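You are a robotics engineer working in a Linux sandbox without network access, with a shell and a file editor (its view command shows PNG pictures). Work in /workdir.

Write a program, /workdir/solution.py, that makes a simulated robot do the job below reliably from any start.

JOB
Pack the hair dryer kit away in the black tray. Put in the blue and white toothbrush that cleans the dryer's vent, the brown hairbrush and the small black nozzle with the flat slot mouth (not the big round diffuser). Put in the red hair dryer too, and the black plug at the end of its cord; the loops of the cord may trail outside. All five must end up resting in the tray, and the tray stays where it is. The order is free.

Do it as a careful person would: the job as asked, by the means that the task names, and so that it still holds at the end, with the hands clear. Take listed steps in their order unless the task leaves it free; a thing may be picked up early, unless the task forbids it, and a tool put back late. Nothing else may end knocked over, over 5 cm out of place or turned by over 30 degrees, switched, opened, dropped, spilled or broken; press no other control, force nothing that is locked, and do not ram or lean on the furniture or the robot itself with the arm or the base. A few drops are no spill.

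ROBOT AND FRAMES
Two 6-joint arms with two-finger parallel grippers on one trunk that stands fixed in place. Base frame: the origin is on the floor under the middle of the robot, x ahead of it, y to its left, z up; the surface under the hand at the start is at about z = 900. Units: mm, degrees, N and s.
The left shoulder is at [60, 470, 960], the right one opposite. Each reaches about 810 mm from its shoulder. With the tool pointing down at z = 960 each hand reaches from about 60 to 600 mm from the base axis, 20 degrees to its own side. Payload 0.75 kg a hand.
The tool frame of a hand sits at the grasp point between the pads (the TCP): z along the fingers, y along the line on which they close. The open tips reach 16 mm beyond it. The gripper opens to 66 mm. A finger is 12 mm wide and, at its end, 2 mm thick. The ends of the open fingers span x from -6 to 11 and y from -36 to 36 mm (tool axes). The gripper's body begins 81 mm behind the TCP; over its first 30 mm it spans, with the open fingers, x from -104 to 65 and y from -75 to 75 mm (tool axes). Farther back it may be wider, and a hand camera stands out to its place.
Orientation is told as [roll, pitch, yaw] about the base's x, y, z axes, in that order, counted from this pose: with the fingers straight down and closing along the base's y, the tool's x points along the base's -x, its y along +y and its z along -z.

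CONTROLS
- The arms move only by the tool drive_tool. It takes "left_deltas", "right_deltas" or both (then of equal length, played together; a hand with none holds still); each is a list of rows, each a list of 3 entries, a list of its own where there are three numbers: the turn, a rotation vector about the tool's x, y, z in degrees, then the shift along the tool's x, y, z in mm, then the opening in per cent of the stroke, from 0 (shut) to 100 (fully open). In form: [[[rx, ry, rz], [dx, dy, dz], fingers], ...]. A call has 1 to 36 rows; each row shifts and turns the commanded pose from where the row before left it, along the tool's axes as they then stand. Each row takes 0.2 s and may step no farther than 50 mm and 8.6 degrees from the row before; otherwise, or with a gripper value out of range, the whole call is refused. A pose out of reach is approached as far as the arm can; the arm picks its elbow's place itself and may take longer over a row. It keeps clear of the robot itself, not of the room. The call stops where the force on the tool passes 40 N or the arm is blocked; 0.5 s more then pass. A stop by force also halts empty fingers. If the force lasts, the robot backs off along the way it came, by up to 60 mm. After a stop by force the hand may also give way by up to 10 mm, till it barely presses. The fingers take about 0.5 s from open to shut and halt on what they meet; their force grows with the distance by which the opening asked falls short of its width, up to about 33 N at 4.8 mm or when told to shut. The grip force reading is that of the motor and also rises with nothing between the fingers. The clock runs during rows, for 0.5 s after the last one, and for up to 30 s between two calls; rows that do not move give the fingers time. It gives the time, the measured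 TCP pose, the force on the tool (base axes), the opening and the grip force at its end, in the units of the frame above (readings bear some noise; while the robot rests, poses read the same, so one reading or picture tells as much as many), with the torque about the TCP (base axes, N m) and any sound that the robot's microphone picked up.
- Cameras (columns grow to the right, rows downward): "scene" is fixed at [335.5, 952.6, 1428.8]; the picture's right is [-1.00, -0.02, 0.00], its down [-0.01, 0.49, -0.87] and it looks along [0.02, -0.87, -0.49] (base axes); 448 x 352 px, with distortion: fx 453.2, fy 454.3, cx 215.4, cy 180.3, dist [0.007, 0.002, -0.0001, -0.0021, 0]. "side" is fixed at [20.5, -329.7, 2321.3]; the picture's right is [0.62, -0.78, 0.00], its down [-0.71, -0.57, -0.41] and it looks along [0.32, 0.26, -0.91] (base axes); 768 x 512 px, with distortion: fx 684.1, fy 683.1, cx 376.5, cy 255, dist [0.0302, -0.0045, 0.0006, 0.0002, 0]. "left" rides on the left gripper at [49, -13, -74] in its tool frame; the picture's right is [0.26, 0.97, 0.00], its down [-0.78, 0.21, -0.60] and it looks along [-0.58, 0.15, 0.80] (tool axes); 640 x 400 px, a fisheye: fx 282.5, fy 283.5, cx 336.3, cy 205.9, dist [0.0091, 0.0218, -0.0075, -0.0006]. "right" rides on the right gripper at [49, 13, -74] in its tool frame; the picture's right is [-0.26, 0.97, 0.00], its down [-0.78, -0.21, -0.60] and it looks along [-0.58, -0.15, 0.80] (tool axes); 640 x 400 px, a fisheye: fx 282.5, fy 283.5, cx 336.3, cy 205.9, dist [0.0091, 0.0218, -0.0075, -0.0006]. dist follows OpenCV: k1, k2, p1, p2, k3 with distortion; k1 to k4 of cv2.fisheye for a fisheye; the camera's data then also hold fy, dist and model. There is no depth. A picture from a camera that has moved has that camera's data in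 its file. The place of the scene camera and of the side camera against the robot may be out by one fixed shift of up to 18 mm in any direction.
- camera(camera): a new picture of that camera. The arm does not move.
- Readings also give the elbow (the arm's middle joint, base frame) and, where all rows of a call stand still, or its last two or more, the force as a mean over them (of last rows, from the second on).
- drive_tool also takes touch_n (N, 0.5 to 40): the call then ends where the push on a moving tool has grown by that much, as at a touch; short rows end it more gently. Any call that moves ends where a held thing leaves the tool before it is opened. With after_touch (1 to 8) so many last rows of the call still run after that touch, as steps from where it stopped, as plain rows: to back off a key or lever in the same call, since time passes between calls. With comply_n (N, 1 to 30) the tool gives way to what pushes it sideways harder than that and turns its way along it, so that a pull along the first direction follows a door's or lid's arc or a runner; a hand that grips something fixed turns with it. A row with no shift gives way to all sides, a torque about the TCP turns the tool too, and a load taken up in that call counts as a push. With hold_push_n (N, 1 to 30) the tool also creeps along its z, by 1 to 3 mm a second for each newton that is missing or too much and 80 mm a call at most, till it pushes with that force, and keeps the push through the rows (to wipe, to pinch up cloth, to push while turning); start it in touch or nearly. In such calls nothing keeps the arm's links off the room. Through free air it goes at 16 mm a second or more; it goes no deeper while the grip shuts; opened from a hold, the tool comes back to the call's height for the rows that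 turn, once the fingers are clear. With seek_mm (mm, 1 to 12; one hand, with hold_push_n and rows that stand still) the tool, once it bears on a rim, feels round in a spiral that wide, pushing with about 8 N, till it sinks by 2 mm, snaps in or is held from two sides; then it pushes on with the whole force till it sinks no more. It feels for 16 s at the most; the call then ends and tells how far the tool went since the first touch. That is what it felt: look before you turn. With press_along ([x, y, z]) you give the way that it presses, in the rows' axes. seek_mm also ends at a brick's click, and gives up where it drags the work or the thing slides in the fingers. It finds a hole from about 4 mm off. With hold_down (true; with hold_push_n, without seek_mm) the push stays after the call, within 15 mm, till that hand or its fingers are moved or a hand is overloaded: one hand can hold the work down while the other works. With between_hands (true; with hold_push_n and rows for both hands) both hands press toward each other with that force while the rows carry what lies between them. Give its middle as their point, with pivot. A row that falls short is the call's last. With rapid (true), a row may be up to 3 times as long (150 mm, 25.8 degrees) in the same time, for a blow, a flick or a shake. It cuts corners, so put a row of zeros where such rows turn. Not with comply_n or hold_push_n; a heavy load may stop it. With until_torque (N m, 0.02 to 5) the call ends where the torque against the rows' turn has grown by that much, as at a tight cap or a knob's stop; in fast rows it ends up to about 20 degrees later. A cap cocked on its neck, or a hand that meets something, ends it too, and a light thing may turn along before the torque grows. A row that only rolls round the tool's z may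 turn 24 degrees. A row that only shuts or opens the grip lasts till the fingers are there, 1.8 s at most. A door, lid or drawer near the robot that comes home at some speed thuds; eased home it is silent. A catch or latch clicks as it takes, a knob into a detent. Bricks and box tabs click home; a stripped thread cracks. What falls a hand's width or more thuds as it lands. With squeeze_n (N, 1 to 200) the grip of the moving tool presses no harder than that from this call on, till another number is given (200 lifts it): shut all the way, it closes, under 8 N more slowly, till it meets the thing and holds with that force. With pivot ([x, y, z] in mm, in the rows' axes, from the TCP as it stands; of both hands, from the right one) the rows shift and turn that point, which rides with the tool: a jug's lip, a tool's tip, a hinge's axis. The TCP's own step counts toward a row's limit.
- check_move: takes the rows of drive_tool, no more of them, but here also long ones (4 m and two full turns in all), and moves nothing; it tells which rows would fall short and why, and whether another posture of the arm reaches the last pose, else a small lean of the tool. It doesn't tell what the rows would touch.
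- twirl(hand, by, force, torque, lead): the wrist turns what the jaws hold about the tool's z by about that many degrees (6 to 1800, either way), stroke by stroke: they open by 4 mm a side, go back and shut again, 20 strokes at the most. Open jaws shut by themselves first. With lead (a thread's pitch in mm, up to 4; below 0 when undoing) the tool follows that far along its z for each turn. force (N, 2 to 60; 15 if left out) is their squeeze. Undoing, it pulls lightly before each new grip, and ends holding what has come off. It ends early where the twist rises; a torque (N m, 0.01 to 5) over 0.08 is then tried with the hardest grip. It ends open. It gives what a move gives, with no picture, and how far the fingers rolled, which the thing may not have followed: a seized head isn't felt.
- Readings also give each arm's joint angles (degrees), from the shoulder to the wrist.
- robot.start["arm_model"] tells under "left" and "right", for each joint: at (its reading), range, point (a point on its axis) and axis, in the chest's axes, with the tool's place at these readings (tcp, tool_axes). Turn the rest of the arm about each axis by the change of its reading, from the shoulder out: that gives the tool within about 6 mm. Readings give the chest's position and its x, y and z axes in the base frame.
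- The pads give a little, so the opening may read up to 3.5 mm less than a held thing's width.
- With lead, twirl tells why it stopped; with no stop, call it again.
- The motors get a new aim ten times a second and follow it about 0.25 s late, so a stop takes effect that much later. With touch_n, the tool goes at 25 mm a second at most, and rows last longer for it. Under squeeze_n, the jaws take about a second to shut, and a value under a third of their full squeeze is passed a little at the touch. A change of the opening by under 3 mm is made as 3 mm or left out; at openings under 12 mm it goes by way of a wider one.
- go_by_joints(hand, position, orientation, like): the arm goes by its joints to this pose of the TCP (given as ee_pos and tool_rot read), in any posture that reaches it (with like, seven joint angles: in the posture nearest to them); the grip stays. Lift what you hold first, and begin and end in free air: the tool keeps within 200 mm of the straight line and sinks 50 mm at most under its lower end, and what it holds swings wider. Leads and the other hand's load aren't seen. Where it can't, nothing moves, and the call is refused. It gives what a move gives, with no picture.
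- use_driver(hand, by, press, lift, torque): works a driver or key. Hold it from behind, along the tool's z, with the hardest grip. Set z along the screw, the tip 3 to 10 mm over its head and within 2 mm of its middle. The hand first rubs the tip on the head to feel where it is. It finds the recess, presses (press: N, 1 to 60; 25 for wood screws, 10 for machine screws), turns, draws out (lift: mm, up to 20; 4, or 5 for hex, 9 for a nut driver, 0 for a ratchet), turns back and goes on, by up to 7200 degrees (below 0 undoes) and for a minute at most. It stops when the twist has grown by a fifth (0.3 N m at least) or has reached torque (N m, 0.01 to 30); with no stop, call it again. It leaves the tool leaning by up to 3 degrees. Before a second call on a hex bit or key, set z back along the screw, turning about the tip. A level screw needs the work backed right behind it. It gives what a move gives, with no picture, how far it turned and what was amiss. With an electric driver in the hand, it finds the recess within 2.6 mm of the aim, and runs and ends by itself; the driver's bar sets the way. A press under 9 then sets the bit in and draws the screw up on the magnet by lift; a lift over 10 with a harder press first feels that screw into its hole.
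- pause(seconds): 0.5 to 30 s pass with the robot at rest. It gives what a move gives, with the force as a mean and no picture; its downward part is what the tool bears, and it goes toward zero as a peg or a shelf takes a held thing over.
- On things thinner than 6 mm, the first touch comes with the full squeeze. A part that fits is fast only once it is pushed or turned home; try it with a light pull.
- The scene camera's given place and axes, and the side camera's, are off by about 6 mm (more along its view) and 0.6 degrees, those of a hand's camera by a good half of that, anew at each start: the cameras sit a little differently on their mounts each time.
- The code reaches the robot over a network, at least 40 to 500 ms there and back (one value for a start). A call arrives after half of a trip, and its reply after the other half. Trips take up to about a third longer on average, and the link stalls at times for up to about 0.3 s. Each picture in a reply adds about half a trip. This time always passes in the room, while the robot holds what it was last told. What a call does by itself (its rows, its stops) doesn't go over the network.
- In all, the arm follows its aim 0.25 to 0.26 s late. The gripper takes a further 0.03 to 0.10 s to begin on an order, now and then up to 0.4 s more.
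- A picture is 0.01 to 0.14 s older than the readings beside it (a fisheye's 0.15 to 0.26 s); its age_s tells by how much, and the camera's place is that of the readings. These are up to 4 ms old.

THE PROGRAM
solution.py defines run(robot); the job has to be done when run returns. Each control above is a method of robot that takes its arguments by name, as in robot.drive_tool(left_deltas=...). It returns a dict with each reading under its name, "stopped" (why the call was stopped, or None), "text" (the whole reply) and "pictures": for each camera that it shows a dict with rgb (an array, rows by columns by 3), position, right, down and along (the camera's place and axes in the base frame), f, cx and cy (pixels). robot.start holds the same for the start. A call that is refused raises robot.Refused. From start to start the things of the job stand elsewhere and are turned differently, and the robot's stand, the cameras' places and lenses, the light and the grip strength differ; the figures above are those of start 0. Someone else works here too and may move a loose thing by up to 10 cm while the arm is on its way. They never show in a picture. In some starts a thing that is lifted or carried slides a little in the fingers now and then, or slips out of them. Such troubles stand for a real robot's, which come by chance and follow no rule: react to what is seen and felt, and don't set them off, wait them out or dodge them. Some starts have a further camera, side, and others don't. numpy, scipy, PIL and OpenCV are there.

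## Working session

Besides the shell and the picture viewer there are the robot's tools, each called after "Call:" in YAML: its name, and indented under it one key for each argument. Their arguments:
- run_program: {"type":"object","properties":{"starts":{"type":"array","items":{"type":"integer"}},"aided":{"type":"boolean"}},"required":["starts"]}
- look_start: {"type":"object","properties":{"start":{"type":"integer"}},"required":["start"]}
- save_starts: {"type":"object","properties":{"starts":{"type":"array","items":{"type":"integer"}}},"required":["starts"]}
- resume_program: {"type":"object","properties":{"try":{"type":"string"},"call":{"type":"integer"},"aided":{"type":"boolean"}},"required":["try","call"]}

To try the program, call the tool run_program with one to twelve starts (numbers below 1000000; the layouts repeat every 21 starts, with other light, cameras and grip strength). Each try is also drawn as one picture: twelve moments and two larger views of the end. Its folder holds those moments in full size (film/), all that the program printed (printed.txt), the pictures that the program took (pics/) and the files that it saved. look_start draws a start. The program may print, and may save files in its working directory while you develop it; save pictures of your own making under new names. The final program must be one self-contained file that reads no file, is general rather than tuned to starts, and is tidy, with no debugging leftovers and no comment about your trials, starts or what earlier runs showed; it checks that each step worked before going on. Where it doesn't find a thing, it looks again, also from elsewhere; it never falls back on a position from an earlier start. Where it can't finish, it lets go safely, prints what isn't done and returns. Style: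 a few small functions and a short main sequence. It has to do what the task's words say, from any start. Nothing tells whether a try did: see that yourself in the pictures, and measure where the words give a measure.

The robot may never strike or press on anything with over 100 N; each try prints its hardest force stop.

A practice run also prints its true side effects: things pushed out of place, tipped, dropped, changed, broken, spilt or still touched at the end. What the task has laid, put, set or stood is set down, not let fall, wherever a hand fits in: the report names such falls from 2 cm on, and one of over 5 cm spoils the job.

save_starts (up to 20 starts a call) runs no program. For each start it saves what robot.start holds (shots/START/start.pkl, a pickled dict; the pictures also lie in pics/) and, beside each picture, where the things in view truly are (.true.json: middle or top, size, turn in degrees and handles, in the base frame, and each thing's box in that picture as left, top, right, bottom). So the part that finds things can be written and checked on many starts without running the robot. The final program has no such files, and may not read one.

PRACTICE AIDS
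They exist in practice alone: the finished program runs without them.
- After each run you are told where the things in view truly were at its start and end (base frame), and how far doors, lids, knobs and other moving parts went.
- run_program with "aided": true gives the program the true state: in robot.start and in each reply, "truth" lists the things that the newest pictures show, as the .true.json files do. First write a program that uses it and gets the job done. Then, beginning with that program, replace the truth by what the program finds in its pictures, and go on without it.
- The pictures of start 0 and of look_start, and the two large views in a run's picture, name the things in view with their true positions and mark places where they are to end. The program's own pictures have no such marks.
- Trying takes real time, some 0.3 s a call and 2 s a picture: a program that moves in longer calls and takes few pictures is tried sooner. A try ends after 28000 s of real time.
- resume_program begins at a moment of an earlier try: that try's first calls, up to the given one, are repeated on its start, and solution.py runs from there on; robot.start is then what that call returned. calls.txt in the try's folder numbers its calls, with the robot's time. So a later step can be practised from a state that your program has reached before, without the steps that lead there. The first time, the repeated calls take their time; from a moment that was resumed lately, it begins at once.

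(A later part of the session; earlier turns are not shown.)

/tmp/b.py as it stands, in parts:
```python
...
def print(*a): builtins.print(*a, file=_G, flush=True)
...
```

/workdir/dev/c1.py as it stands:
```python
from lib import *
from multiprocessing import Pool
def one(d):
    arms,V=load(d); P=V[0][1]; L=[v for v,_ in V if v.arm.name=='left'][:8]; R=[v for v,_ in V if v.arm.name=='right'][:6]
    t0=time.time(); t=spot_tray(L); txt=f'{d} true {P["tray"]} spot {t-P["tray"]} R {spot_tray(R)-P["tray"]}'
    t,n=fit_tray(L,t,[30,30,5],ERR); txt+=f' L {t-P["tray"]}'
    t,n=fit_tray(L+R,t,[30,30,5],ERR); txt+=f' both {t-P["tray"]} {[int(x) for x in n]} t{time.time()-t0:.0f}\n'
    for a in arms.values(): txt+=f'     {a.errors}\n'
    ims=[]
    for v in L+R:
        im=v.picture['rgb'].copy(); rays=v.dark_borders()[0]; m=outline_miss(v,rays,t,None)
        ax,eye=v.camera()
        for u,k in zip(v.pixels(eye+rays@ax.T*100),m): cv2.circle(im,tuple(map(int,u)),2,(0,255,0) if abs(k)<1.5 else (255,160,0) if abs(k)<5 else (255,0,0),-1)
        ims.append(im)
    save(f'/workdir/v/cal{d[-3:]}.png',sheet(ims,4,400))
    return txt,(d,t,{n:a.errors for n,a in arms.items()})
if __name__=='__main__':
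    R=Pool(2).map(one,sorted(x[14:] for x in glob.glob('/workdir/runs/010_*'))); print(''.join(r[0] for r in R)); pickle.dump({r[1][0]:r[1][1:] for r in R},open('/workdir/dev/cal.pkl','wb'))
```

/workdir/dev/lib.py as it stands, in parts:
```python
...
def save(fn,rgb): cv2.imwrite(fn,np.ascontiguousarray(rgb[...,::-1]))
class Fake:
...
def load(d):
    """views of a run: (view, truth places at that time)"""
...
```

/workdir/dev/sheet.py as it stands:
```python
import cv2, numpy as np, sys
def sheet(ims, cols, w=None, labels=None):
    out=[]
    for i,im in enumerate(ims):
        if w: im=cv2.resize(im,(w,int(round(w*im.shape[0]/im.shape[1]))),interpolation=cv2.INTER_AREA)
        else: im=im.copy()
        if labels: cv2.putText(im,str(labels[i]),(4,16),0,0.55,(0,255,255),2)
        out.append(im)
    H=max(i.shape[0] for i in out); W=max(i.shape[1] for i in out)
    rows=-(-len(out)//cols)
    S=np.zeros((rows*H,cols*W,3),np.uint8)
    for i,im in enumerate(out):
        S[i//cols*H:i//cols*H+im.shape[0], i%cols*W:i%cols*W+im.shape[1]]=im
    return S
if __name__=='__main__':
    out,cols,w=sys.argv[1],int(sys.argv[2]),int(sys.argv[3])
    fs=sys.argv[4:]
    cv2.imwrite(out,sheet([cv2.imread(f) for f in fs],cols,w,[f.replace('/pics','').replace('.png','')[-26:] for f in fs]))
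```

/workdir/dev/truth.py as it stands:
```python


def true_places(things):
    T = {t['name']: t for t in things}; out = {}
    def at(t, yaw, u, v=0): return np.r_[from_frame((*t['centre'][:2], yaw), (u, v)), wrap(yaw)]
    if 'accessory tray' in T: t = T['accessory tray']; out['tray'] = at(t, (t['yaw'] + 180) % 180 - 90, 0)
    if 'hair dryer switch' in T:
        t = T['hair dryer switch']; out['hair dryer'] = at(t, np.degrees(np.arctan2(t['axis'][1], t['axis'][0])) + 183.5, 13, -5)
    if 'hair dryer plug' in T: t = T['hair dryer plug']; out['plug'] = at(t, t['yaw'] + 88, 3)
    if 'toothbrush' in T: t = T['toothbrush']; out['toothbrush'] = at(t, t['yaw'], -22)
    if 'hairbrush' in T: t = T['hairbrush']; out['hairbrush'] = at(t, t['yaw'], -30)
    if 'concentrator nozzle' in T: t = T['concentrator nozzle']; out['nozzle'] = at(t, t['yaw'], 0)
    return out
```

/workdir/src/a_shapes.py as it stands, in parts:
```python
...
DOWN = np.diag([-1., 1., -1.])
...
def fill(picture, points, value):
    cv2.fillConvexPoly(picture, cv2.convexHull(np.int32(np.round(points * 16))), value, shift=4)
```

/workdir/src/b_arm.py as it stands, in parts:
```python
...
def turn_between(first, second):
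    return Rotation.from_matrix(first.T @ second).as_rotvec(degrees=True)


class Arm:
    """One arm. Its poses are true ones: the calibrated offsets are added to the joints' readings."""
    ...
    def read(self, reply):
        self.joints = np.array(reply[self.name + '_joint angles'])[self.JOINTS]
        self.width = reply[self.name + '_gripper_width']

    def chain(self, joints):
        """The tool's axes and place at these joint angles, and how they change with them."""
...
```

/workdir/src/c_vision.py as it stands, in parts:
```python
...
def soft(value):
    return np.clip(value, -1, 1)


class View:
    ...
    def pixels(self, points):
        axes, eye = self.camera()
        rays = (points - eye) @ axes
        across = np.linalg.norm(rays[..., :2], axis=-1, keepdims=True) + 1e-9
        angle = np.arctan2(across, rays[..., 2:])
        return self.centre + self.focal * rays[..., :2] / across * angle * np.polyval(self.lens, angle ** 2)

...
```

View /workdir/v/cal105.png

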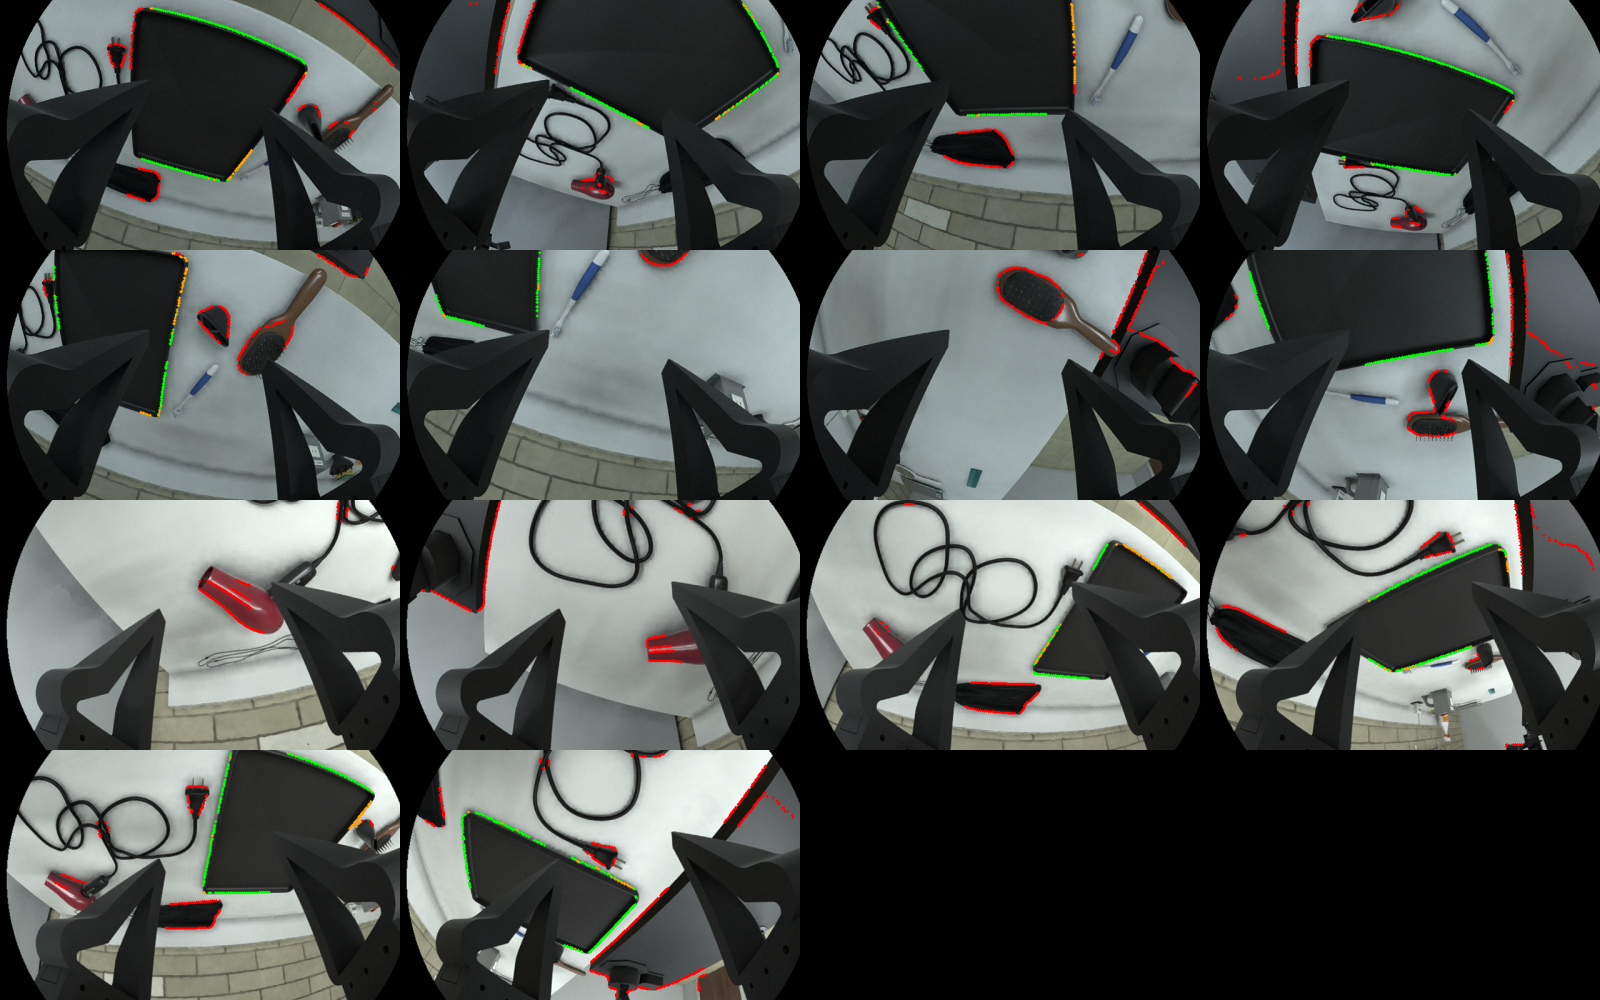

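View /workdir/start0/pics/000_side.png

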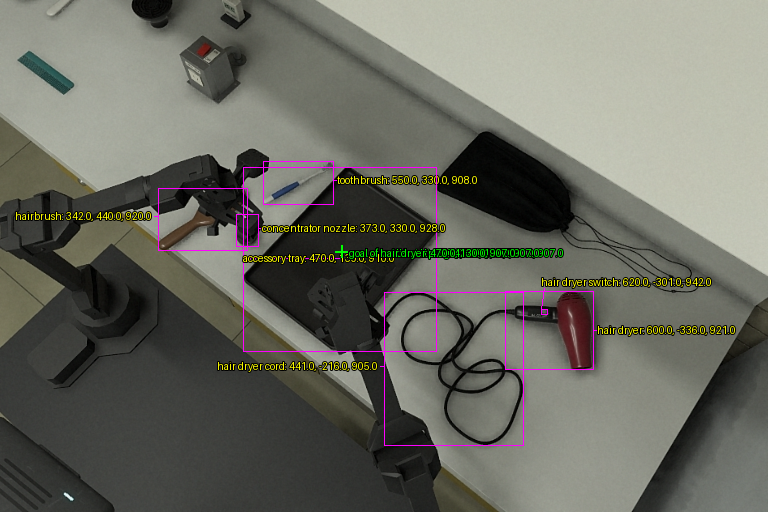

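```bash
cd /workdir; python - <<'E'
import json,glob
for s in range(0,40):
    th=[]
    for f in glob.glob(f'shots/{s}/pics/*.true.json'): th+=json.load(open(f))['things']
    t=[t for t in th if t['name']=='accessory tray'][0]
    print(s,t['centre'],t['size'],t.get('yaw'), sorted(set(x.split('_')[-1][:-4] for x in glob.glob(f'shots/{s}/pics/*.png'))))
E
cd dev; export OMP_NUM_THREADS=1; python c1.py
```

```text
0 [470.0, 130.0, 910.0] [270.0, 370.0, 20.0] -90.0 ['left', 'right', 'scene', 'side']
1 [470.0, 80.0, 910.0] [270.0, 370.0, 20.0] -90.0 ['left', 'right', 'scene', 'side']
2 [470.0, 30.0, 910.0] [270.0, 370.0, 20.0] -90.0 ['left', 'right', 'scene', 'side']
3 [470.0, 30.0, 910.0] [270.0, 370.0, 20.0] -90.0 ['left', 'right', 'scene', 'side']
4 [567.0, 79.0, 910.0] [270.0, 370.0, 20.0] -89.0 ['left', 'right', 'scene', 'side']
5 [520.0, 80.0, 910.0] [270.0, 370.0, 20.0] -90.0 ['left', 'right', 'scene', 'side']
6 [520.0, 130.0, 910.0] [270.0, 370.0, 20.0] -90.0 ['left', 'right', 'scene', 'side']
7 [470.0, 30.0, 910.0] [270.0, 370.0, 20.0] -90.0 ['left', 'right', 'scene', 'side']
8 [520.0, 130.0, 910.0] [270.0, 370.0, 20.0] -90.0 ['left', 'right', 'scene', 'side']
9 [520.0, 80.0, 910.0] [270.0, 370.0, 20.0] -90.0 ['left', 'right', 'scene', 'side']
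10 [520.0, 80.0, 910.0] [270.0, 370.0, 20.0] -90.0 ['left', 'right', 'scene', 'side']
11 [447.0, 137.0, 910.0] [270.0, 370.0, 20.0] 91.0 ['left', 'right', 'scene', 'side']
12 [520.0, 130.0, 910.0] [270.0, 370.0, 20.0] -90.0 ['left', 'right', 'scene', 'side']
13 [520.0, 80.0, 910.0] [270.0, 370.0, 20.0] -90.0 ['left', 'right', 'scene', 'side']
14 [470.0, 30.0, 910.0] [270.0, 370.0, 20.0] -90.0 ['left', 'right', 'scene', 'side']
15 [520.0, 130.0, 910.0] [270.0, 370.0, 20.0] -90.0 ['left', 'right', 'scene', 'side']
16 [470.0, 30.0, 910.0] [270.0, 370.0, 20.0] -90.0 ['left', 'right', 'scene', 'side']
17 [520.0, 80.0, 910.0] [270.0, 370.0, 20.0] -90.0 ['left', 'right', 'scene', 'side']
18 [470.0, 130.0, 910.0] [270.0, 370.0, 20.0] -90.0 ['left', 'right', 'scene', 'side']
19 [470.0, 30.0, 910.0] [270.0, 370.0, 20.0] -90.0 ['left', 'right', 'scene', 'side']
20 [448.0, 129.0, 910.0] [270.0, 370.0, 20.0] -91.0 ['left', 'right', 'scene', 'side']
21 [470.0, 130.0, 910.0] [270.0, 370.0, 20.0] -90.0 ['left', 'right', 'scene', 'side']
22 [470.0, 80.0, 910.0] [270.0, 370.0, 20.0] -90.0 ['left', 'right', 'scene', 'side']
23 [470.0, 30.0, 910.0] [270.0, 370.0, 20.0] -90.0 ['left', 'right', 'scene', 'side']
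24 [470.0, 30.0, 910.0] [270.0, 370.0, 20.0] -90.0 ['left', 'right', 'scene', 'side']
25 [567.0, 79.0, 910.0] [270.0, 370.0, 20.0] -89.0 ['left', 'right', 'scene', 'side']
26 [520.0, 80.0, 910.0] [270.0, 370.0, 20.0] -90.0 ['left', 'right', 'scene', 'side']
27 [520.0, 130.0, 910.0] [270.0, 370.0, 20.0] -90.0 ['left', 'right', 'scene', 'side']
28 [470.0, 30.0, 910.0] [270.0, 370.0, 20.0] -90.0 ['left', 'right', 'scene', 'side']
29 [520.0, 130.0, 910.0] [270.0, 370.0, 20.0] -90.0 ['left', 'right', 'scene', 'side']
30 [520.0, 80.0, 910.0] [270.0, 370.0, 20.0] -90.0 ['left', 'right', 'scene', 'side']
31 [520.0, 80.0, 910.0] [270.0, 370.0, 20.0] -90.0 ['left', 'right', 'scene', 'side']
32 [447.0, 137.0, 910.0] [270.0, 370.0, 20.0] 91.0 ['left', 'right', 'scene', 'side']
33 [520.0, 130.0, 910.0] [270.0, 370.0, 20.0] -90.0 ['left', 'right', 'scene', 'side']
34 [520.0, 80.0, 910.0] [270.0, 370.0, 20.0] -90.0 ['left', 'right', 'scene', 'side']
35 [470.0, 30.0, 910.0] [270.0, 370.0, 20.0] -90.0 ['left', 'right', 'scene', 'side']
36 [520.0, 130.0, 910.0] [270.0, 370.0, 20.0] -90.0 ['left', 'right', 'scene', 'side']
37 [470.0, 30.0, 910.0] [270.0, 370.0, 20.0] -90.0 ['left', 'right', 'scene', 'side']
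38 [520.0, 80.0, 910.0] [270.0, 370.0, 20.0] -90.0 ['left', 'right', 'scene', 'side']
39 [470.0, 130.0, 910.0] [270.0, 370.0, 20.0] -90.0 ['left', 'right', 'scene', 'side']
010_start105 true [470. 130.   0.] spot [ 2. 30.  5.] R [ 450. -170.    5.] L [21.9 -8.8  0. ] both [ 19.4 -13.   -1.1] [163, 143, 87, 175, 73, 68, 0, 156, 0, 0, 74, 164, 179, 197] t7
     [-0.5 -0.5  1.3  2.9 -5.4  1.3 -0.1  0.5  0.1 -7.2 -4.3  1.8]
     [-2.4  0.   1.1 -0.1  0.6 -2.1  0.1  0.2  0.1  0.1 -5.9 -1.5]
010_start108 true [470.  30.   0.] spot [10. 10.  5.] R [ 10. -22.  -5.] L [-0.1 -1.9  0.3] both [4.  3.  0.7] [231, 236, 110, 104, 63, 47, 0, 170, 41, 0, 185, 153, 154, 200] t7
     [-1.5  0.  -0.1  2.2  0.7 -0.5 -0.2 -0.5  0.  -1.   1.6  0.2]
     [-0.1 -0.6  0.8  1.7 -1.7  0.1  0.  -0.2  0.   0.3 -2.7 -1.9]
010_start109 true [567.  79.   1.] spot [17.  9.  4.] R [9. 1. 4.] L [ 1.  -1.7 -0.1] both [-1.1 -4.1 -0.4] [177, 275, 191, 148, 84, 5, 0, 51, 25, 0, 97, 211, 174, 215] t7
     [-0.6 -0.   0.2  1.9  0.5 -3.5 -0.2 -0.3  0.1 -3.8 -2.7  5.8]
     [-0.4 -0.3  0.3  0.8  1.6  0.2  0.2 -0.3  0.1  0.3 -3.7  0.7]
010_start113 true [520. 130.   0.] spot [16. -2.  5.] R [  0. -58.  -5.] L [-3.6  1.7  0.9] both [ 3.  11.3  2. ] [208, 231, 155, 196, 121, 31, 0, 69, 0, 0, 123, 179, 180, 223] t7
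     [-1.8  0.1 -0.5  1.3  2.8 -0.8 -0.3 -0.2 -0.  -1.5  2.8  5.3]
     [ 0.4  0.4  0.1  1.7 -4.1 -4.   0.  -0.1  0.   7.1 -3.3 -4.3]
010_start114 true [520.  80.   0.] spot [-16.  -8.   5.] R [ -8. -32.   5.] L [ 1.7 13.4  1.3] both [ 1.4 15.1  1.1] [233, 232, 139, 95, 49, 45, 0, 5, 23, 0, 111, 172, 204, 239] t7
     [ 0.3 -0.4  0.  -2.4  0.3  1.4 -0.4 -0.3 -0.   2.8  0.6  5.2]
     [ 0.8  0.3  0.3  1.1 -2.8  1.5  0.  -0.4  0.  -3.  -0.7 -1.9]
010_start116 true [447. 137.   1.] spot [ 9. 15.  4.] R [-7.  7.  4.] L [ 5.4 -5.6  0.1] both [ 6.6 -3.5  0.2] [209, 193, 127, 192, 117, 41, 0, 172, 0, 0, 146, 155, 124, 133] t6
     [-1.   0.2 -0.6  2.4 -0.2 -3.  -0.7  0.2  0.  -5.2  1.6  5. ]
     [-0.1 -0.2  0.8 -2.2 -0.3  1.1 -0.3 -0.4  0.  -5.6 -3.1  1.8]
010_start121 true [470.  30.   0.] spot [ 2. -6.  5.] R [ 2. 10.  0.] L [2.3 3.1 1. ] both [-4.2 -0.4  0.1] [171, 237, 99, 101, 24, 46, 0, 185, 25, 0, 243, 173, 58, 245] t7
     [ 0.4  0.2  0.2 -1.4 -0.2 -1.1 -0.2 -0.1  0.1 -1.4 -2.6 -3.7]
     [ 1.4 -0.2  0.4 -2.6  1.2  2.5  0.2 -0.1  0.  -1.   1.2 -4. ]
010_start123 true [470. 130.   0.] spot [ 2. -2. -5.] R [  2. -26.  -5.] L [-1.5 -4.  -0.1] both [4.6 3.7 0.9] [249, 223, 145, 190, 92, 35, 0, 156, 3, 0, 150, 178, 199, 206] t6
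     [-0.7  0.1 -0.3  0.   0.1  1.6 -0.3  0.  -0.1  4.6 -0.   0. ]
     [ 0.5 -0.1  0.8 -0.1 -2.7 -0.1 -0.3 -0.2 -0.  -0.7 -0.1  3.3]
```

```bash
cd /workdir/dev; cat > g1.py <<'E'
from lib import *
ims=[]
for d in sorted(x[14:] for x in glob.glob('/workdir/runs/010_*')):
    arms,V=load(d)
    for n in arms:
        L=[v for v,_ in V if v.arm.name==n][:8]
        m=np.max([v.light for v in L],0)
        v=L[0]; ax,tcp,_=v.arm.chain(v.joints)
        im=np.uint8(np.clip(m*220,0,255)); im=np.dstack([im]*3)
        crops=[]
        for y in(-33,33):
            u=v.pixels(tcp+ax@np.array([2.5,y,16.]))
            c=cv2.getRectSubPix(im,(60,60),tuple(map(float,u))); c=cv2.resize(c,None,fx=3,fy=3,interpolation=cv2.INTER_NEAREST); cv2.circle(c,(90,90),2,(255,0,0),-1)
            crops.append(c)
        ims.append(np.hstack(crops))
        print(d,n,v.centre,v.focal,ax.T@(v.picture['position']-tcp))
save('/workdir/v/tips.png',sheet(ims,4,360))
E
python g1.py
```

```text
010_start105 left [336.3 205.9] [282.5 283.5] [ 48.3 -14.9 -73.4]
010_start105 right [336.3 205.9] [282.5 283.5] [ 48.6  14.1 -73.9]
010_start108 left [336.3 205.9] [282.5 283.5] [ 48.3 -12.6 -72.6]
010_start108 right [336.3 205.9] [282.5 283.5] [ 48.4  12.5 -73.5]
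010_start109 left [336.3 205.9] [282.5 283.5] [ 49.1 -15.  -71.7]
010_start109 right [336.3 205.9] [282.5 283.5] [ 47.2  14.8 -72.5]
010_start113 left [336.3 205.9] [282.5 283.5] [ 48.1 -12.4 -72.6]
010_start113 right [336.3 205.9] [282.5 283.5] [ 47.4  12.  -73.8]
010_start114 left [336.3 205.9] [282.5 283.5] [ 49.8 -11.5 -73.3]
010_start114 right [336.3 205.9] [282.5 283.5] [ 47.5  12.7 -73.4]
010_start116 left [336.3 205.9] [282.5 283.5] [ 47.6 -14.7 -72.6]
010_start116 right [336.3 205.9] [282.5 283.5] [ 48.8  13.4 -74. ]
010_start121 left [336.3 205.9] [282.5 283.5] [ 50.6 -14.1 -72.6]
010_start121 right [336.3 205.9] [282.5 283.5] [ 47.7  13.9 -73.1]
010_start123 left [336.3 205.9] [282.5 283.5] [ 49.4 -14.1 -73.3]
010_start123 right [336.3 205.9] [282.5 283.5] [ 47.2  13.6 -72.8]
```

View /workdir/v/tips.png

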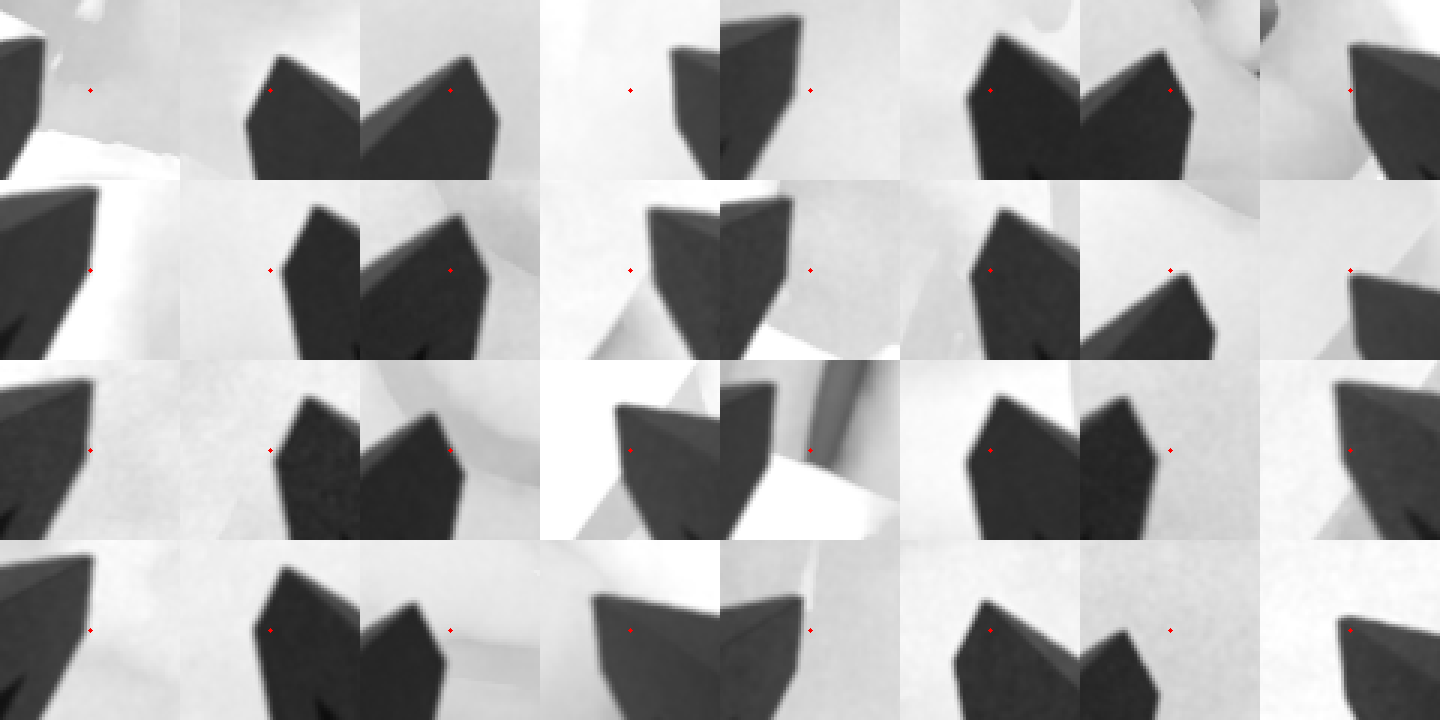

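```bash
cd /workdir/dev; cat > g1.py <<'E'
from lib import *
def tips(L):
    m=np.max([v.light for v in L],0)
    if L[0].arm.side<0: m=m[:,::-1]; off=35
    else: off=0
    out=[]
    for (u0,v0),d in (((247,128),(1,-1)),((425,175),(-.3,-1))):
        u0-=off
        w=m[v0-35:v0+35,u0-35:u0+35]; r,c=np.nonzero(w<.45); k=np.argmax(c*d[0]+r*d[1]); u=c[k]+u0-35; out.append((u if not off else 639-u,r[k]+v0-35))
    return np.array(out,float)
for n in('left','right'):
  for d in sorted(x[14:] for x in glob.glob('/workdir/runs/010_*')):
        arms,V=load(d)
        L=[v for v,_ in V if v.arm.name==n][:8]
        t=tips(L); s=''
        for v in L[0],L[3]:
            ax,tcp,_=v.arm.chain(v.joints); M=ax.T@np.array([v.picture[k] for k in('right','down','along')]).T
            s+=f' {ax.T@(v.picture["position"]-tcp)} {Rotation.from_matrix(M).as_euler("zxy",degrees=True)}'
        print(d,n,t.ravel(),s)
E
python g1.py; cat ../start0/pics/000_left.json
```

```text
010_start105 left [237. 128. 429. 175.]  [ 48.3 -14.9 -73.4] [ 77.9  -8.8 -35.8] [ 47.2 -12.4 -73.3] [ 77.9  -8.8 -35.7]
010_start108 left [242. 121. 424. 168.]  [ 48.3 -12.6 -72.6] [ 78.   -8.7 -35.7] [ 49.9 -12.  -73.4] [ 78.1  -8.8 -35.6]
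010_start109 left [254. 122. 441. 169.]  [ 49.1 -15.  -71.7] [ 78.   -8.8 -35.8] [ 47.4 -12.6 -72.2] [ 78.2  -8.8 -35.8]
010_start113 left [239. 120. 425. 165.]  [ 48.1 -12.4 -72.6] [ 78.   -8.7 -35.9] [ 50.1 -12.3 -73. ] [ 78.1  -8.7 -35.6]
010_start114 left [244. 125. 429. 170.]  [ 49.8 -11.5 -73.3] [ 77.9  -8.8 -35.7] [ 50.  -13.8 -73.2] [ 78.   -8.8 -35.7]
010_start116 left [272. 108. 429. 168.]  [ 47.6 -14.7 -72.6] [ 78.   -8.9 -35.7] [ 47.7 -11.6 -73.4] [ 78.   -8.8 -35.7]
010_start121 left [250. 127. 427. 170.]  [ 50.6 -14.1 -72.6] [ 78.1  -8.8 -35.8] [ 47.8 -14.1 -72.8] [ 78.2  -8.7 -35.6]
010_start123 left [247. 137. 421. 178.]  [ 49.4 -14.1 -73.3] [ 78.   -8.8 -35.7] [ 48.7 -13.6 -74.1] [ 78.1  -8.8 -35.6]
010_start105 right [435. 132. 255. 175.]  [ 48.6  14.1 -73.9] [102.    8.7 -35.8] [ 47.8  13.2 -73.5] [102.    8.7 -35.8]
010_start108 right [393. 123. 283. 178.]  [ 48.4  12.5 -73.5] [102.    8.8 -35.8] [ 48.9  13.2 -73.9] [102.    8.7 -35.7]
010_start109 right [428. 123. 248. 165.]  [ 47.2  14.8 -72.5] [101.8   8.8 -36. ] [ 47.3  13.4 -72.7] [102.    8.7 -35.8]
010_start113 right [427. 143. 258. 183.]  [ 47.4  12.  -73.8] [101.9   8.8 -35.8] [ 49.4  12.9 -73.8] [102.    8.7 -35.8]
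010_start114 right [421. 128. 245. 171.]  [ 47.5  12.7 -73.4] [102.    8.8 -35.8] [ 49.1  11.4 -73.9] [102.    8.8 -35.7]
010_start116 right [420. 123. 236. 168.]  [ 48.8  13.4 -74. ] [102.    8.8 -35.7] [ 48.7  13.  -73.4] [102.    8.5 -35.8]
010_start121 right [412. 132. 237. 176.]  [ 47.7  13.9 -73.1] [102.    8.8 -35.8] [ 47.4  11.9 -72.8] [101.8   8.7 -35.9]
010_start123 right [421. 138. 233. 184.]  [ 47.2  13.6 -72.8] [102.1   8.8 -35.8] [ 48.3  12.  -73.4] [102.    8.7 -35.7]
{"position": [279.5, 248.7, 1190.1], "right": [-0.2563, 0.9665, 0.0086], "down": [0.7799, 0.2014, 0.5926], "along": [0.571, 0.1586, -0.8054], "f": 282.5, "cx": 336.3, "cy": 205.9, "fy": 283.5, "dist": [0.0091, 0.0218, -0.0075, -0.0006], "model": "fisheye", "age_s": 0.209}
```

```bash
cd /workdir/dev; cat > g2.py <<'E'
from lib import *
for d in ('010_start105','010_start113'):
    L=pickle.load(open(f'/workdir/runs/{d}/log.pkl','rb')); st=L[0][-1]; a=Arm(Fake(st),'left')
    print(st['arm_model']['left'])
    k=0
    for e in L[:40]:
        r=e[-1]
        if 'left_ee_pos' in r:
            a.read(r); ax,tcp,_=a.chain(a.joints); last=r
            R=Rotation.from_euler('xyz',r['left_tool_rot'],degrees=True).as_matrix()@DOWN
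            print(e[0],r['left_joint angles'],'FK-ee',tcp-r['left_ee_pos'],turn_between(R,ax),r['chest position'])
        if e[0]=='camera' and 'left' in r['pictures']: print('   cam',R.T@(np.array(r['pictures']['left']['position'])-last['left_ee_pos']), list(r.keys())[:8])
        k+=1
        if k>16: break
E
python g2.py
```

```text
{'at': [-59.13, -15.55, 0.0, 96.5, -0.03, 100.58, -59.2], 'range': [[-175.0, 175.0], [-104.0, 70.0], [0.0, 0.0], [2.0, 178.0], [-175.0, 175.0], [-105.0, 126.0], [-175.0, 175.0]], 'point': [[60.0, 470.0, -48.0], [60.0, 470.0, 0.0], [60.0, 470.0, 0.0], [48.2, 450.2, 305.0], [149.5, 619.8, 336.4], [200.2, 704.5, 352.2], [198.7, 702.1, 247.4]], 'axis': [[0.0, 0.0, -1.0], [-0.8584, 0.5131, 0.0], [0.0, 0.0, 0.0], [-0.8584, 0.5131, 0.0], [-0.5067, -0.8477, -0.1572], [-0.8584, 0.513, 0.0006], [0.0143, 0.0227, 0.9996]], 'slides': [False, False, False, False, False, False, False], 'tcp': [197.4, 700.0, 152.5], 'tool_axes': [[-0.9999, 0.0004, 0.0135], [0.0001, 0.9997, -0.0227], [-0.0135, -0.0227, -0.9997]]}
start [-59.1, -15.5, 0.0, 96.5, 0.0, 100.6, -59.2] FK-ee [ 0.1 -0.3 -0.2] [ 0.1 -0.   0.1] [-0.0, -0.0, 959.9]
drive_tool [-59.1, -15.5, 0.0, 96.5, -0.1, 100.6, -59.2] FK-ee [ 0.1 -0.3 -0.2] [ 0.1 -0.   0. ] [-0.0, -0.0, 959.9]
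drive_tool [59.0, 9.2, 0.0, 71.0, -9.1, 96.2, 57.8] FK-ee [ 0.   0.5 -0.5] [-0.1 -0.   0. ] [-0.0, -0.0, 959.9]
   cam [ 48.4 -14.6 -72.8] ['stopped', 'text', 'taken', 'truth', 'pictures']
drive_tool [41.2, 17.2, 0.0, 61.7, 5.5, 92.8, -33.3] FK-ee [-0.  -0.3  0.2] [-0.  -0.1  0. ] [-0.0, -0.0, 959.9]
   cam [ 47.6 -12.2 -73. ] ['stopped', 'text', 'taken', 'truth', 'pictures']
drive_tool [32.3, 4.4, 0.0, 81.6, -0.2, 74.2, 2.2] FK-ee [-0.4  0.3 -0.3] [-0. -0. -0.] [-0.0, -0.0, 959.9]
   cam [ 48.3 -13.5 -73.1] ['stopped', 'text', 'taken', 'truth', 'pictures']
drive_tool [24.6, 10.7, 0.0, 66.3, 0.2, 102.8, -65.4] FK-ee [ 0.   0.1 -0. ] [-0.1  0.  -0. ] [-0.0, -0.0, 959.9]
   cam [ 47.3 -12.5 -73.2] ['stopped', 'text', 'taken', 'truth', 'pictures']
drive_tool [27.5, -10.1, 0.0, 89.6, -0.4, 100.4, 27.5] FK-ee [-0.5 -0.3  0.3] [ 0.1 -0.1 -0. ] [-0.0, -0.0, 959.9]
   cam [ 48.6 -14.4 -73.3] ['stopped', 'text', 'taken', 'truth', 'pictures']
drive_tool [11.0, 1.6, 0.0, 83.6, -2.4, 80.3, 10.7] FK-ee [ 0.2  0.4 -0.3] [-0.1 -0.   0. ] [-0.0, -0.0, 959.9]
   cam [ 48.1 -13.7 -72.7] ['stopped', 'text', 'taken', 'truth', 'pictures']
drive_tool [3.0, 0.8, 0.0, 79.5, 0.3, 99.3, 93.2] FK-ee [ 0.2  0.2 -0.3] [ 0.1 -0.   0. ] [-0.0, -0.0, 959.9]
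   cam [ 49.7 -13.1 -73.1] ['stopped', 'text', 'taken', 'truth', 'pictures']
drive_tool [38.6, 15.8, 0.0, 63.3, -0.1, 100.9, 98.5] FK-ee [-0.2 -0.   0.4] [0. 0. 0.] [-0.0, -0.0, 959.9]
{'at': [49.13, 0.64, 0.0, 78.38, 0.24, 101.61, 49.1], 'range': [[-175.0, 175.0], [-104.0, 70.0], [0.0, 0.0], [2.0, 178.0], [-175.0, 175.0], [-105.0, 126.0], [-175.0, 175.0]], 'point': [[60.0, 470.0, -48.1], [60.0, 470.0, 0.0], [60.0, 470.0, 0.0], [101.2, 422.4, 299.3], [229.7, 274.0, 337.4], [293.9, 199.7, 356.4], [292.8, 200.3, 251.7]], 'axis': [[0.0, 0.0, -1.0], [0.7562, 0.6544, 0.0], [0.0, 0.0, 0.0], [0.7562, 0.6544, 0.0], [-0.6424, 0.7423, -0.1904], [0.7567, 0.6538, -0.0041], [0.0103, -0.0057, 0.9999]], 'slides': [False, False, False, False, False, False, False], 'tcp': [291.9, 200.9, 156.7], 'tool_axes': [[-1.0, 0.0005, 0.0096], [0.0005, 1.0, 0.0056], [-0.0095, 0.0057, -0.9999]]}
start [49.1, 0.6, 0.0, 78.4, 0.2, 101.6, 49.1] FK-ee [0.2 0.5 0.3] [-0. -0. -0.] [0.0, 0.1, 960.1]
drive_tool [49.1, 0.7, 0.0, 78.3, 0.2, 101.8, 49.1] FK-ee [ 0.3  0.3 -0.1] [-0.1  0.  -0. ] [0.0, 0.1, 960.1]
drive_tool [59.0, 8.6, 0.0, 70.3, -8.6, 96.2, 57.5] FK-ee [-0.1  0.4  0.1] [-0.   0.1 -0. ] [0.0, 0.1, 960.1]
   cam [ 48.2 -12.  -72.7] ['stopped', 'text', 'taken', 'truth', 'pictures']
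drive_tool [40.8, 16.7, 0.0, 62.5, 5.8, 92.4, -33.5] FK-ee [0.1 0.5 0.4] [-0.1 -0.   0. ] [0.0, 0.1, 960.1]
   cam [ 50.  -11.6 -73.2] ['stopped', 'text', 'taken', 'truth', 'pictures']
drive_tool [32.4, 4.7, 0.0, 80.9, -0.3, 74.9, 2.4] FK-ee [-0.  -0.   0.4] [ 0. -0. -0.] [0.0, 0.1, 960.1]
   cam [ 49.2 -11.1 -72.9] ['stopped', 'text', 'taken', 'truth', 'pictures']
drive_tool [24.7, 10.4, 0.0, 67.0, 0.0, 102.2, -65.1] FK-ee [ 0.3  0.1 -0.1] [-0.1 -0.  -0.1] [0.0, 0.1, 960.1]
   cam [ 50.2 -12.  -72.8] ['stopped', 'text', 'taken', 'truth', 'pictures']
drive_tool [27.2, -9.4, 0.0, 88.8, -0.2, 100.8, 26.7] FK-ee [0.2 0.2 0.2] [0. 0. 0.] [0.0, 0.1, 960.1]
   cam [ 48.2 -11.1 -72.7] ['stopped', 'text', 'taken', 'truth', 'pictures']
drive_tool [11.0, 1.0, 0.0, 84.5, -2.5, 79.7, 11.1] FK-ee [ 0.1 -0.2 -0.2] [-0.   0.1 -0.1] [0.0, 0.1, 960.1]
   cam [ 47.3 -11.4 -72.2] ['stopped', 'text', 'taken', 'truth', 'pictures']
drive_tool [3.1, 0.8, 0.0, 79.4, 0.3, 99.4, 93.1] FK-ee [-0.1  0.1  0.1] [-0. -0.  0.] [0.0, 0.1, 960.1]
   cam [ 46.4 -14.2 -72.8] ['stopped', 'text', 'taken', 'truth', 'pictures']
drive_tool [38.5, 16.2, 0.0, 62.7, -0.1, 101.7, 98.7] FK-ee [-0.4 -0.1 -0.4] [-0.1 -0.   0. ] [0.0, 0.1, 960.1]
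```

```bash
cd /workdir/dev; cat > g1.py <<'E'
from lib import *
TIPS=[((247,125),(-40,5),(-2,40)),((427,170),(34,22),(-18,36))]
def tips(L):
    dark=soft((.45-np.max([v.light for v in L],0))/.1); side=L[0].arm.side
    out=[]
    for tip,*edges in np.array(TIPS):
        if side<0: tip=tip*[-1,1]+[674,0]; edges=np.array(edges)*[-1,1]
        wedge=-np.ones((33,33),np.float32); fill(wedge,16+np.array([(0,0),*edges,np.sum(edges,0)],float),1)
        score=cv2.filter2D(dark,-1,wedge)[tip[1]-30:tip[1]+31,tip[0]-30:tip[0]+31]
        out.append(np.r_[tip-30+np.unravel_index(score.argmax(),score.shape)[::-1],score.max()/33**2])
    return np.array(out,float)
import glob
P={'left':[],'right':[]}
for n in('left','right'):
  for d in sorted(x[14:] for x in glob.glob('/workdir/runs/010_*')+glob.glob('/workdir/runs/00[3-9]_*')):
        try: arms,V=load(d)
        except Exception as e: continue
        L=[v for v,_ in V if v.arm.name==n and abs(v.picture['rgb'].shape[0]-400)<1][:8]
        if len(L)<4: continue
        t=tips(L); v=L[0]
        ax,tcp,_=v.arm.chain(v.joints); M=ax.T@np.array([v.picture[k] for k in('right','down','along')]).T
        rays=v.rays(t[:,:2])@M.T
        eye=np.array([48.7,-13*v.arm.side,-73.3])
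        ys=np.array([-33,33])*v.arm.side
        pts=eye+rays*((ys-eye[1])/rays[:,1])[:,None]
        print(d,n,np.round(t.ravel(),2).tolist(),pts.ravel(), np.degrees(np.arccos(rays[0]@rays[1])).round(2)); 
        if d[:3]=='010' or d[:3]=='008': P[n].append(rays)
for n in P:
    r=np.mean(P[n],0); side=1 if n=='left' else -1; eye=np.array([48.7,-13*side,-73.3]); ys=np.array([-33,33])*side
    print(n,eye+r*((ys-eye[1])/r[:,1])[:,None], eye+r*((16-eye[2])/r[:,2])[:,None])
E
python g1.py
```

```text
003_start0 left [247.0, 124.0, 0.98, 422.0, 166.0, 0.98] [ 12.6 -33.   10.5   7.3  33.   22.5] 36.16
004_start0 left [247.0, 124.0, 0.98, 422.0, 166.0, 0.98] [ 12.5 -33.   10.5   7.3  33.   22.5] 36.15
004_start2 left [242.0, 129.0, 0.98, 425.0, 174.0, 0.98] [ 13.6 -33.    3.9   6.7  33.   17.8] 37.9
004_start5 left [250.0, 129.0, 0.97, 431.0, 172.0, 0.98] [  8.2 -33.   16.5  10.1  33.   13.1] 37.41
004_start6 left [246.0, 125.0, 0.98, 431.0, 170.0, 0.97] [ 12.5 -33.    9.1  10.2  33.   14.1] 38.26
006_start8 left [220.0, 127.0, 0.82, 457.0, 140.0, -0.39] [ 22.1 -33.  -16.   26.5  33.    6.7] 47.42
008_start0 left [247.0, 125.0, 0.98, 422.0, 166.0, 0.98] [ 12.3 -33.   10.4   7.4  33.   22.7] 36.12
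008_start2 left [242.0, 129.0, 0.98, 425.0, 174.0, 0.98] [ 13.1 -33.    5.    7.   33.   16.9] 37.93
008_start8 left [244.0, 138.0, 0.99, 424.0, 180.0, 0.97] [  8.4 -33.    8.5   5.   33.   15.7] 37.27
010_start105 left [238.0, 128.0, 0.97, 430.0, 174.0, 0.97] [ 15.4 -33.   -0.2   9.1  33.   13.5] 39.7
010_start108 left [242.0, 121.0, 0.97, 425.0, 167.0, 0.98] [ 16.3 -33.    3.4   8.5  33.   19.9] 37.9
010_start109 left [253.0, 121.0, 0.97, 442.0, 167.0, 0.98] [ 10.1 -33.   19.4  15.4  33.    7.5] 39.03
010_start113 left [239.0, 120.0, 0.98, 426.0, 164.0, 0.98] [ 17.7 -33.   -0.2   9.4  33.   20.1] 38.54
010_start114 left [244.0, 124.0, 0.98, 429.0, 169.0, 0.97] [ 14.2 -33.    6.3   9.9  33.   16.1] 38.26
010_start116 left [239.0, 122.0, 0.96, 429.0, 167.0, 0.97] [ 16.7 -33.    1.1  10.7  33.   16.1] 39.21
010_start121 left [250.0, 126.0, 0.97, 427.0, 169.0, 0.97] [  9.7 -33.   15.5   8.8  33.   17.2] 36.61
010_start123 left [247.0, 137.0, 0.98, 421.0, 178.0, 0.98] [  6.8 -33.   12.9   4.1  33.   18.6] 36.02
003_start0 right [447.0, 141.0, 0.94, 218.0, 187.0, 0.65] [ 16.1  33.  -10.7  15.6 -33.   -4.9] 47.06
004_start0 right [431.0, 126.0, 0.99, 247.0, 169.0, 0.98] [ 14.4  33.    4.    8.3 -33.   18.3] 37.98
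004_start2 right [411.0, 134.0, 0.97, 239.0, 178.0, 0.97] [ -3.4  33.   40.8  10.1 -33.    9.7] 35.76
004_start5 right [409.0, 121.0, 0.98, 236.0, 166.0, 0.98] [  2.7  33.   40.1  13.6 -33.   11.7] 35.85
004_start6 right [416.0, 132.0, 0.98, 244.0, 174.0, 0.98] [  1.9  33.   29.4   8.7 -33.   14.1] 35.64
005_start0 right [407.0, 95.0, 0.51, 254.0, 180.0, 0.83] [ 15.9  33.   34.6   2.5 -33.   20.1] 35.08
006_start8 right [440.0, 119.0, 0.89, 241.0, 166.0, 0.97] [ 20.2  33.   -5.7  11.9 -33.   14.5] 41.03
008_start0 right [431.0, 126.0, 0.98, 247.0, 169.0, 0.98] [ 14.2  33.    4.3   8.5 -33.   18.2] 37.97
008_start2 right [411.0, 135.0, 0.98, 239.0, 178.0, 0.97] [ -5.4  33.   43.   10.  -33.    8.9] 35.71
008_start8 right [440.0, 119.0, 0.98, 241.0, 167.0, 0.97] [ 20.4  33.   -6.3  11.4 -33.   14.6] 41.08
009_start2 right [410.0, 133.0, 0.96, 239.0, 177.0, 0.97] [ -4.9  33.   44.4  10.1 -33.    9.4] 35.55
009_start5 right [409.0, 121.0, 0.96, 236.0, 166.0, 0.98] [  3.4  33.   38.3  13.4 -33.   12.2] 35.88
010_start105 right [435.0, 131.0, 0.96, 254.0, 174.0, 0.97] [ 14.7  33.   -0.9   3.3 -33.   22.8] 37.45
010_start108 right [427.0, 129.0, 0.98, 249.0, 171.0, 0.97] [ 11.   33.    9.6   6.9 -33.   19.1] 36.78
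010_start109 right [427.0, 122.0, 0.97, 248.0, 165.0, 0.98] [ 13.6  33.    8.8   8.6 -33.   20.1] 36.96
010_start113 right [427.0, 143.0, 0.97, 257.0, 183.0, 0.97] [  5.2  33.   11.4  -0.2 -33.   21.2] 35.23
010_start114 right [421.0, 127.0, 0.97, 245.0, 170.0, 0.98] [  8.6  33.   17.9   8.9 -33.   16.6] 36.43
010_start116 right [420.0, 123.0, 0.98, 236.0, 167.0, 0.98] [  9.7  33.   19.1  13.5 -33.   11.1] 37.98
010_start121 right [411.0, 132.0, 0.98, 236.0, 175.0, 0.98] [ -2.4  33.   39.6  11.6 -33.    8.6] 36.25
010_start123 right [420.0, 138.0, 0.98, 233.0, 183.0, 0.98] [  2.2  33.   22.2  11.1 -33.    4.2] 38.76
left [[ 13.  -33.    7. ]
 [  8.7  33.   16.6]] [[  9.  -35.2  16. ]
 [  9.   32.7  16. ]]
right [[  9.4  33.   13.1]
 [  8.7 -33.   14.7]] [[  8.1  33.7  16. ]
 [  8.1 -33.7  16. ]]
```

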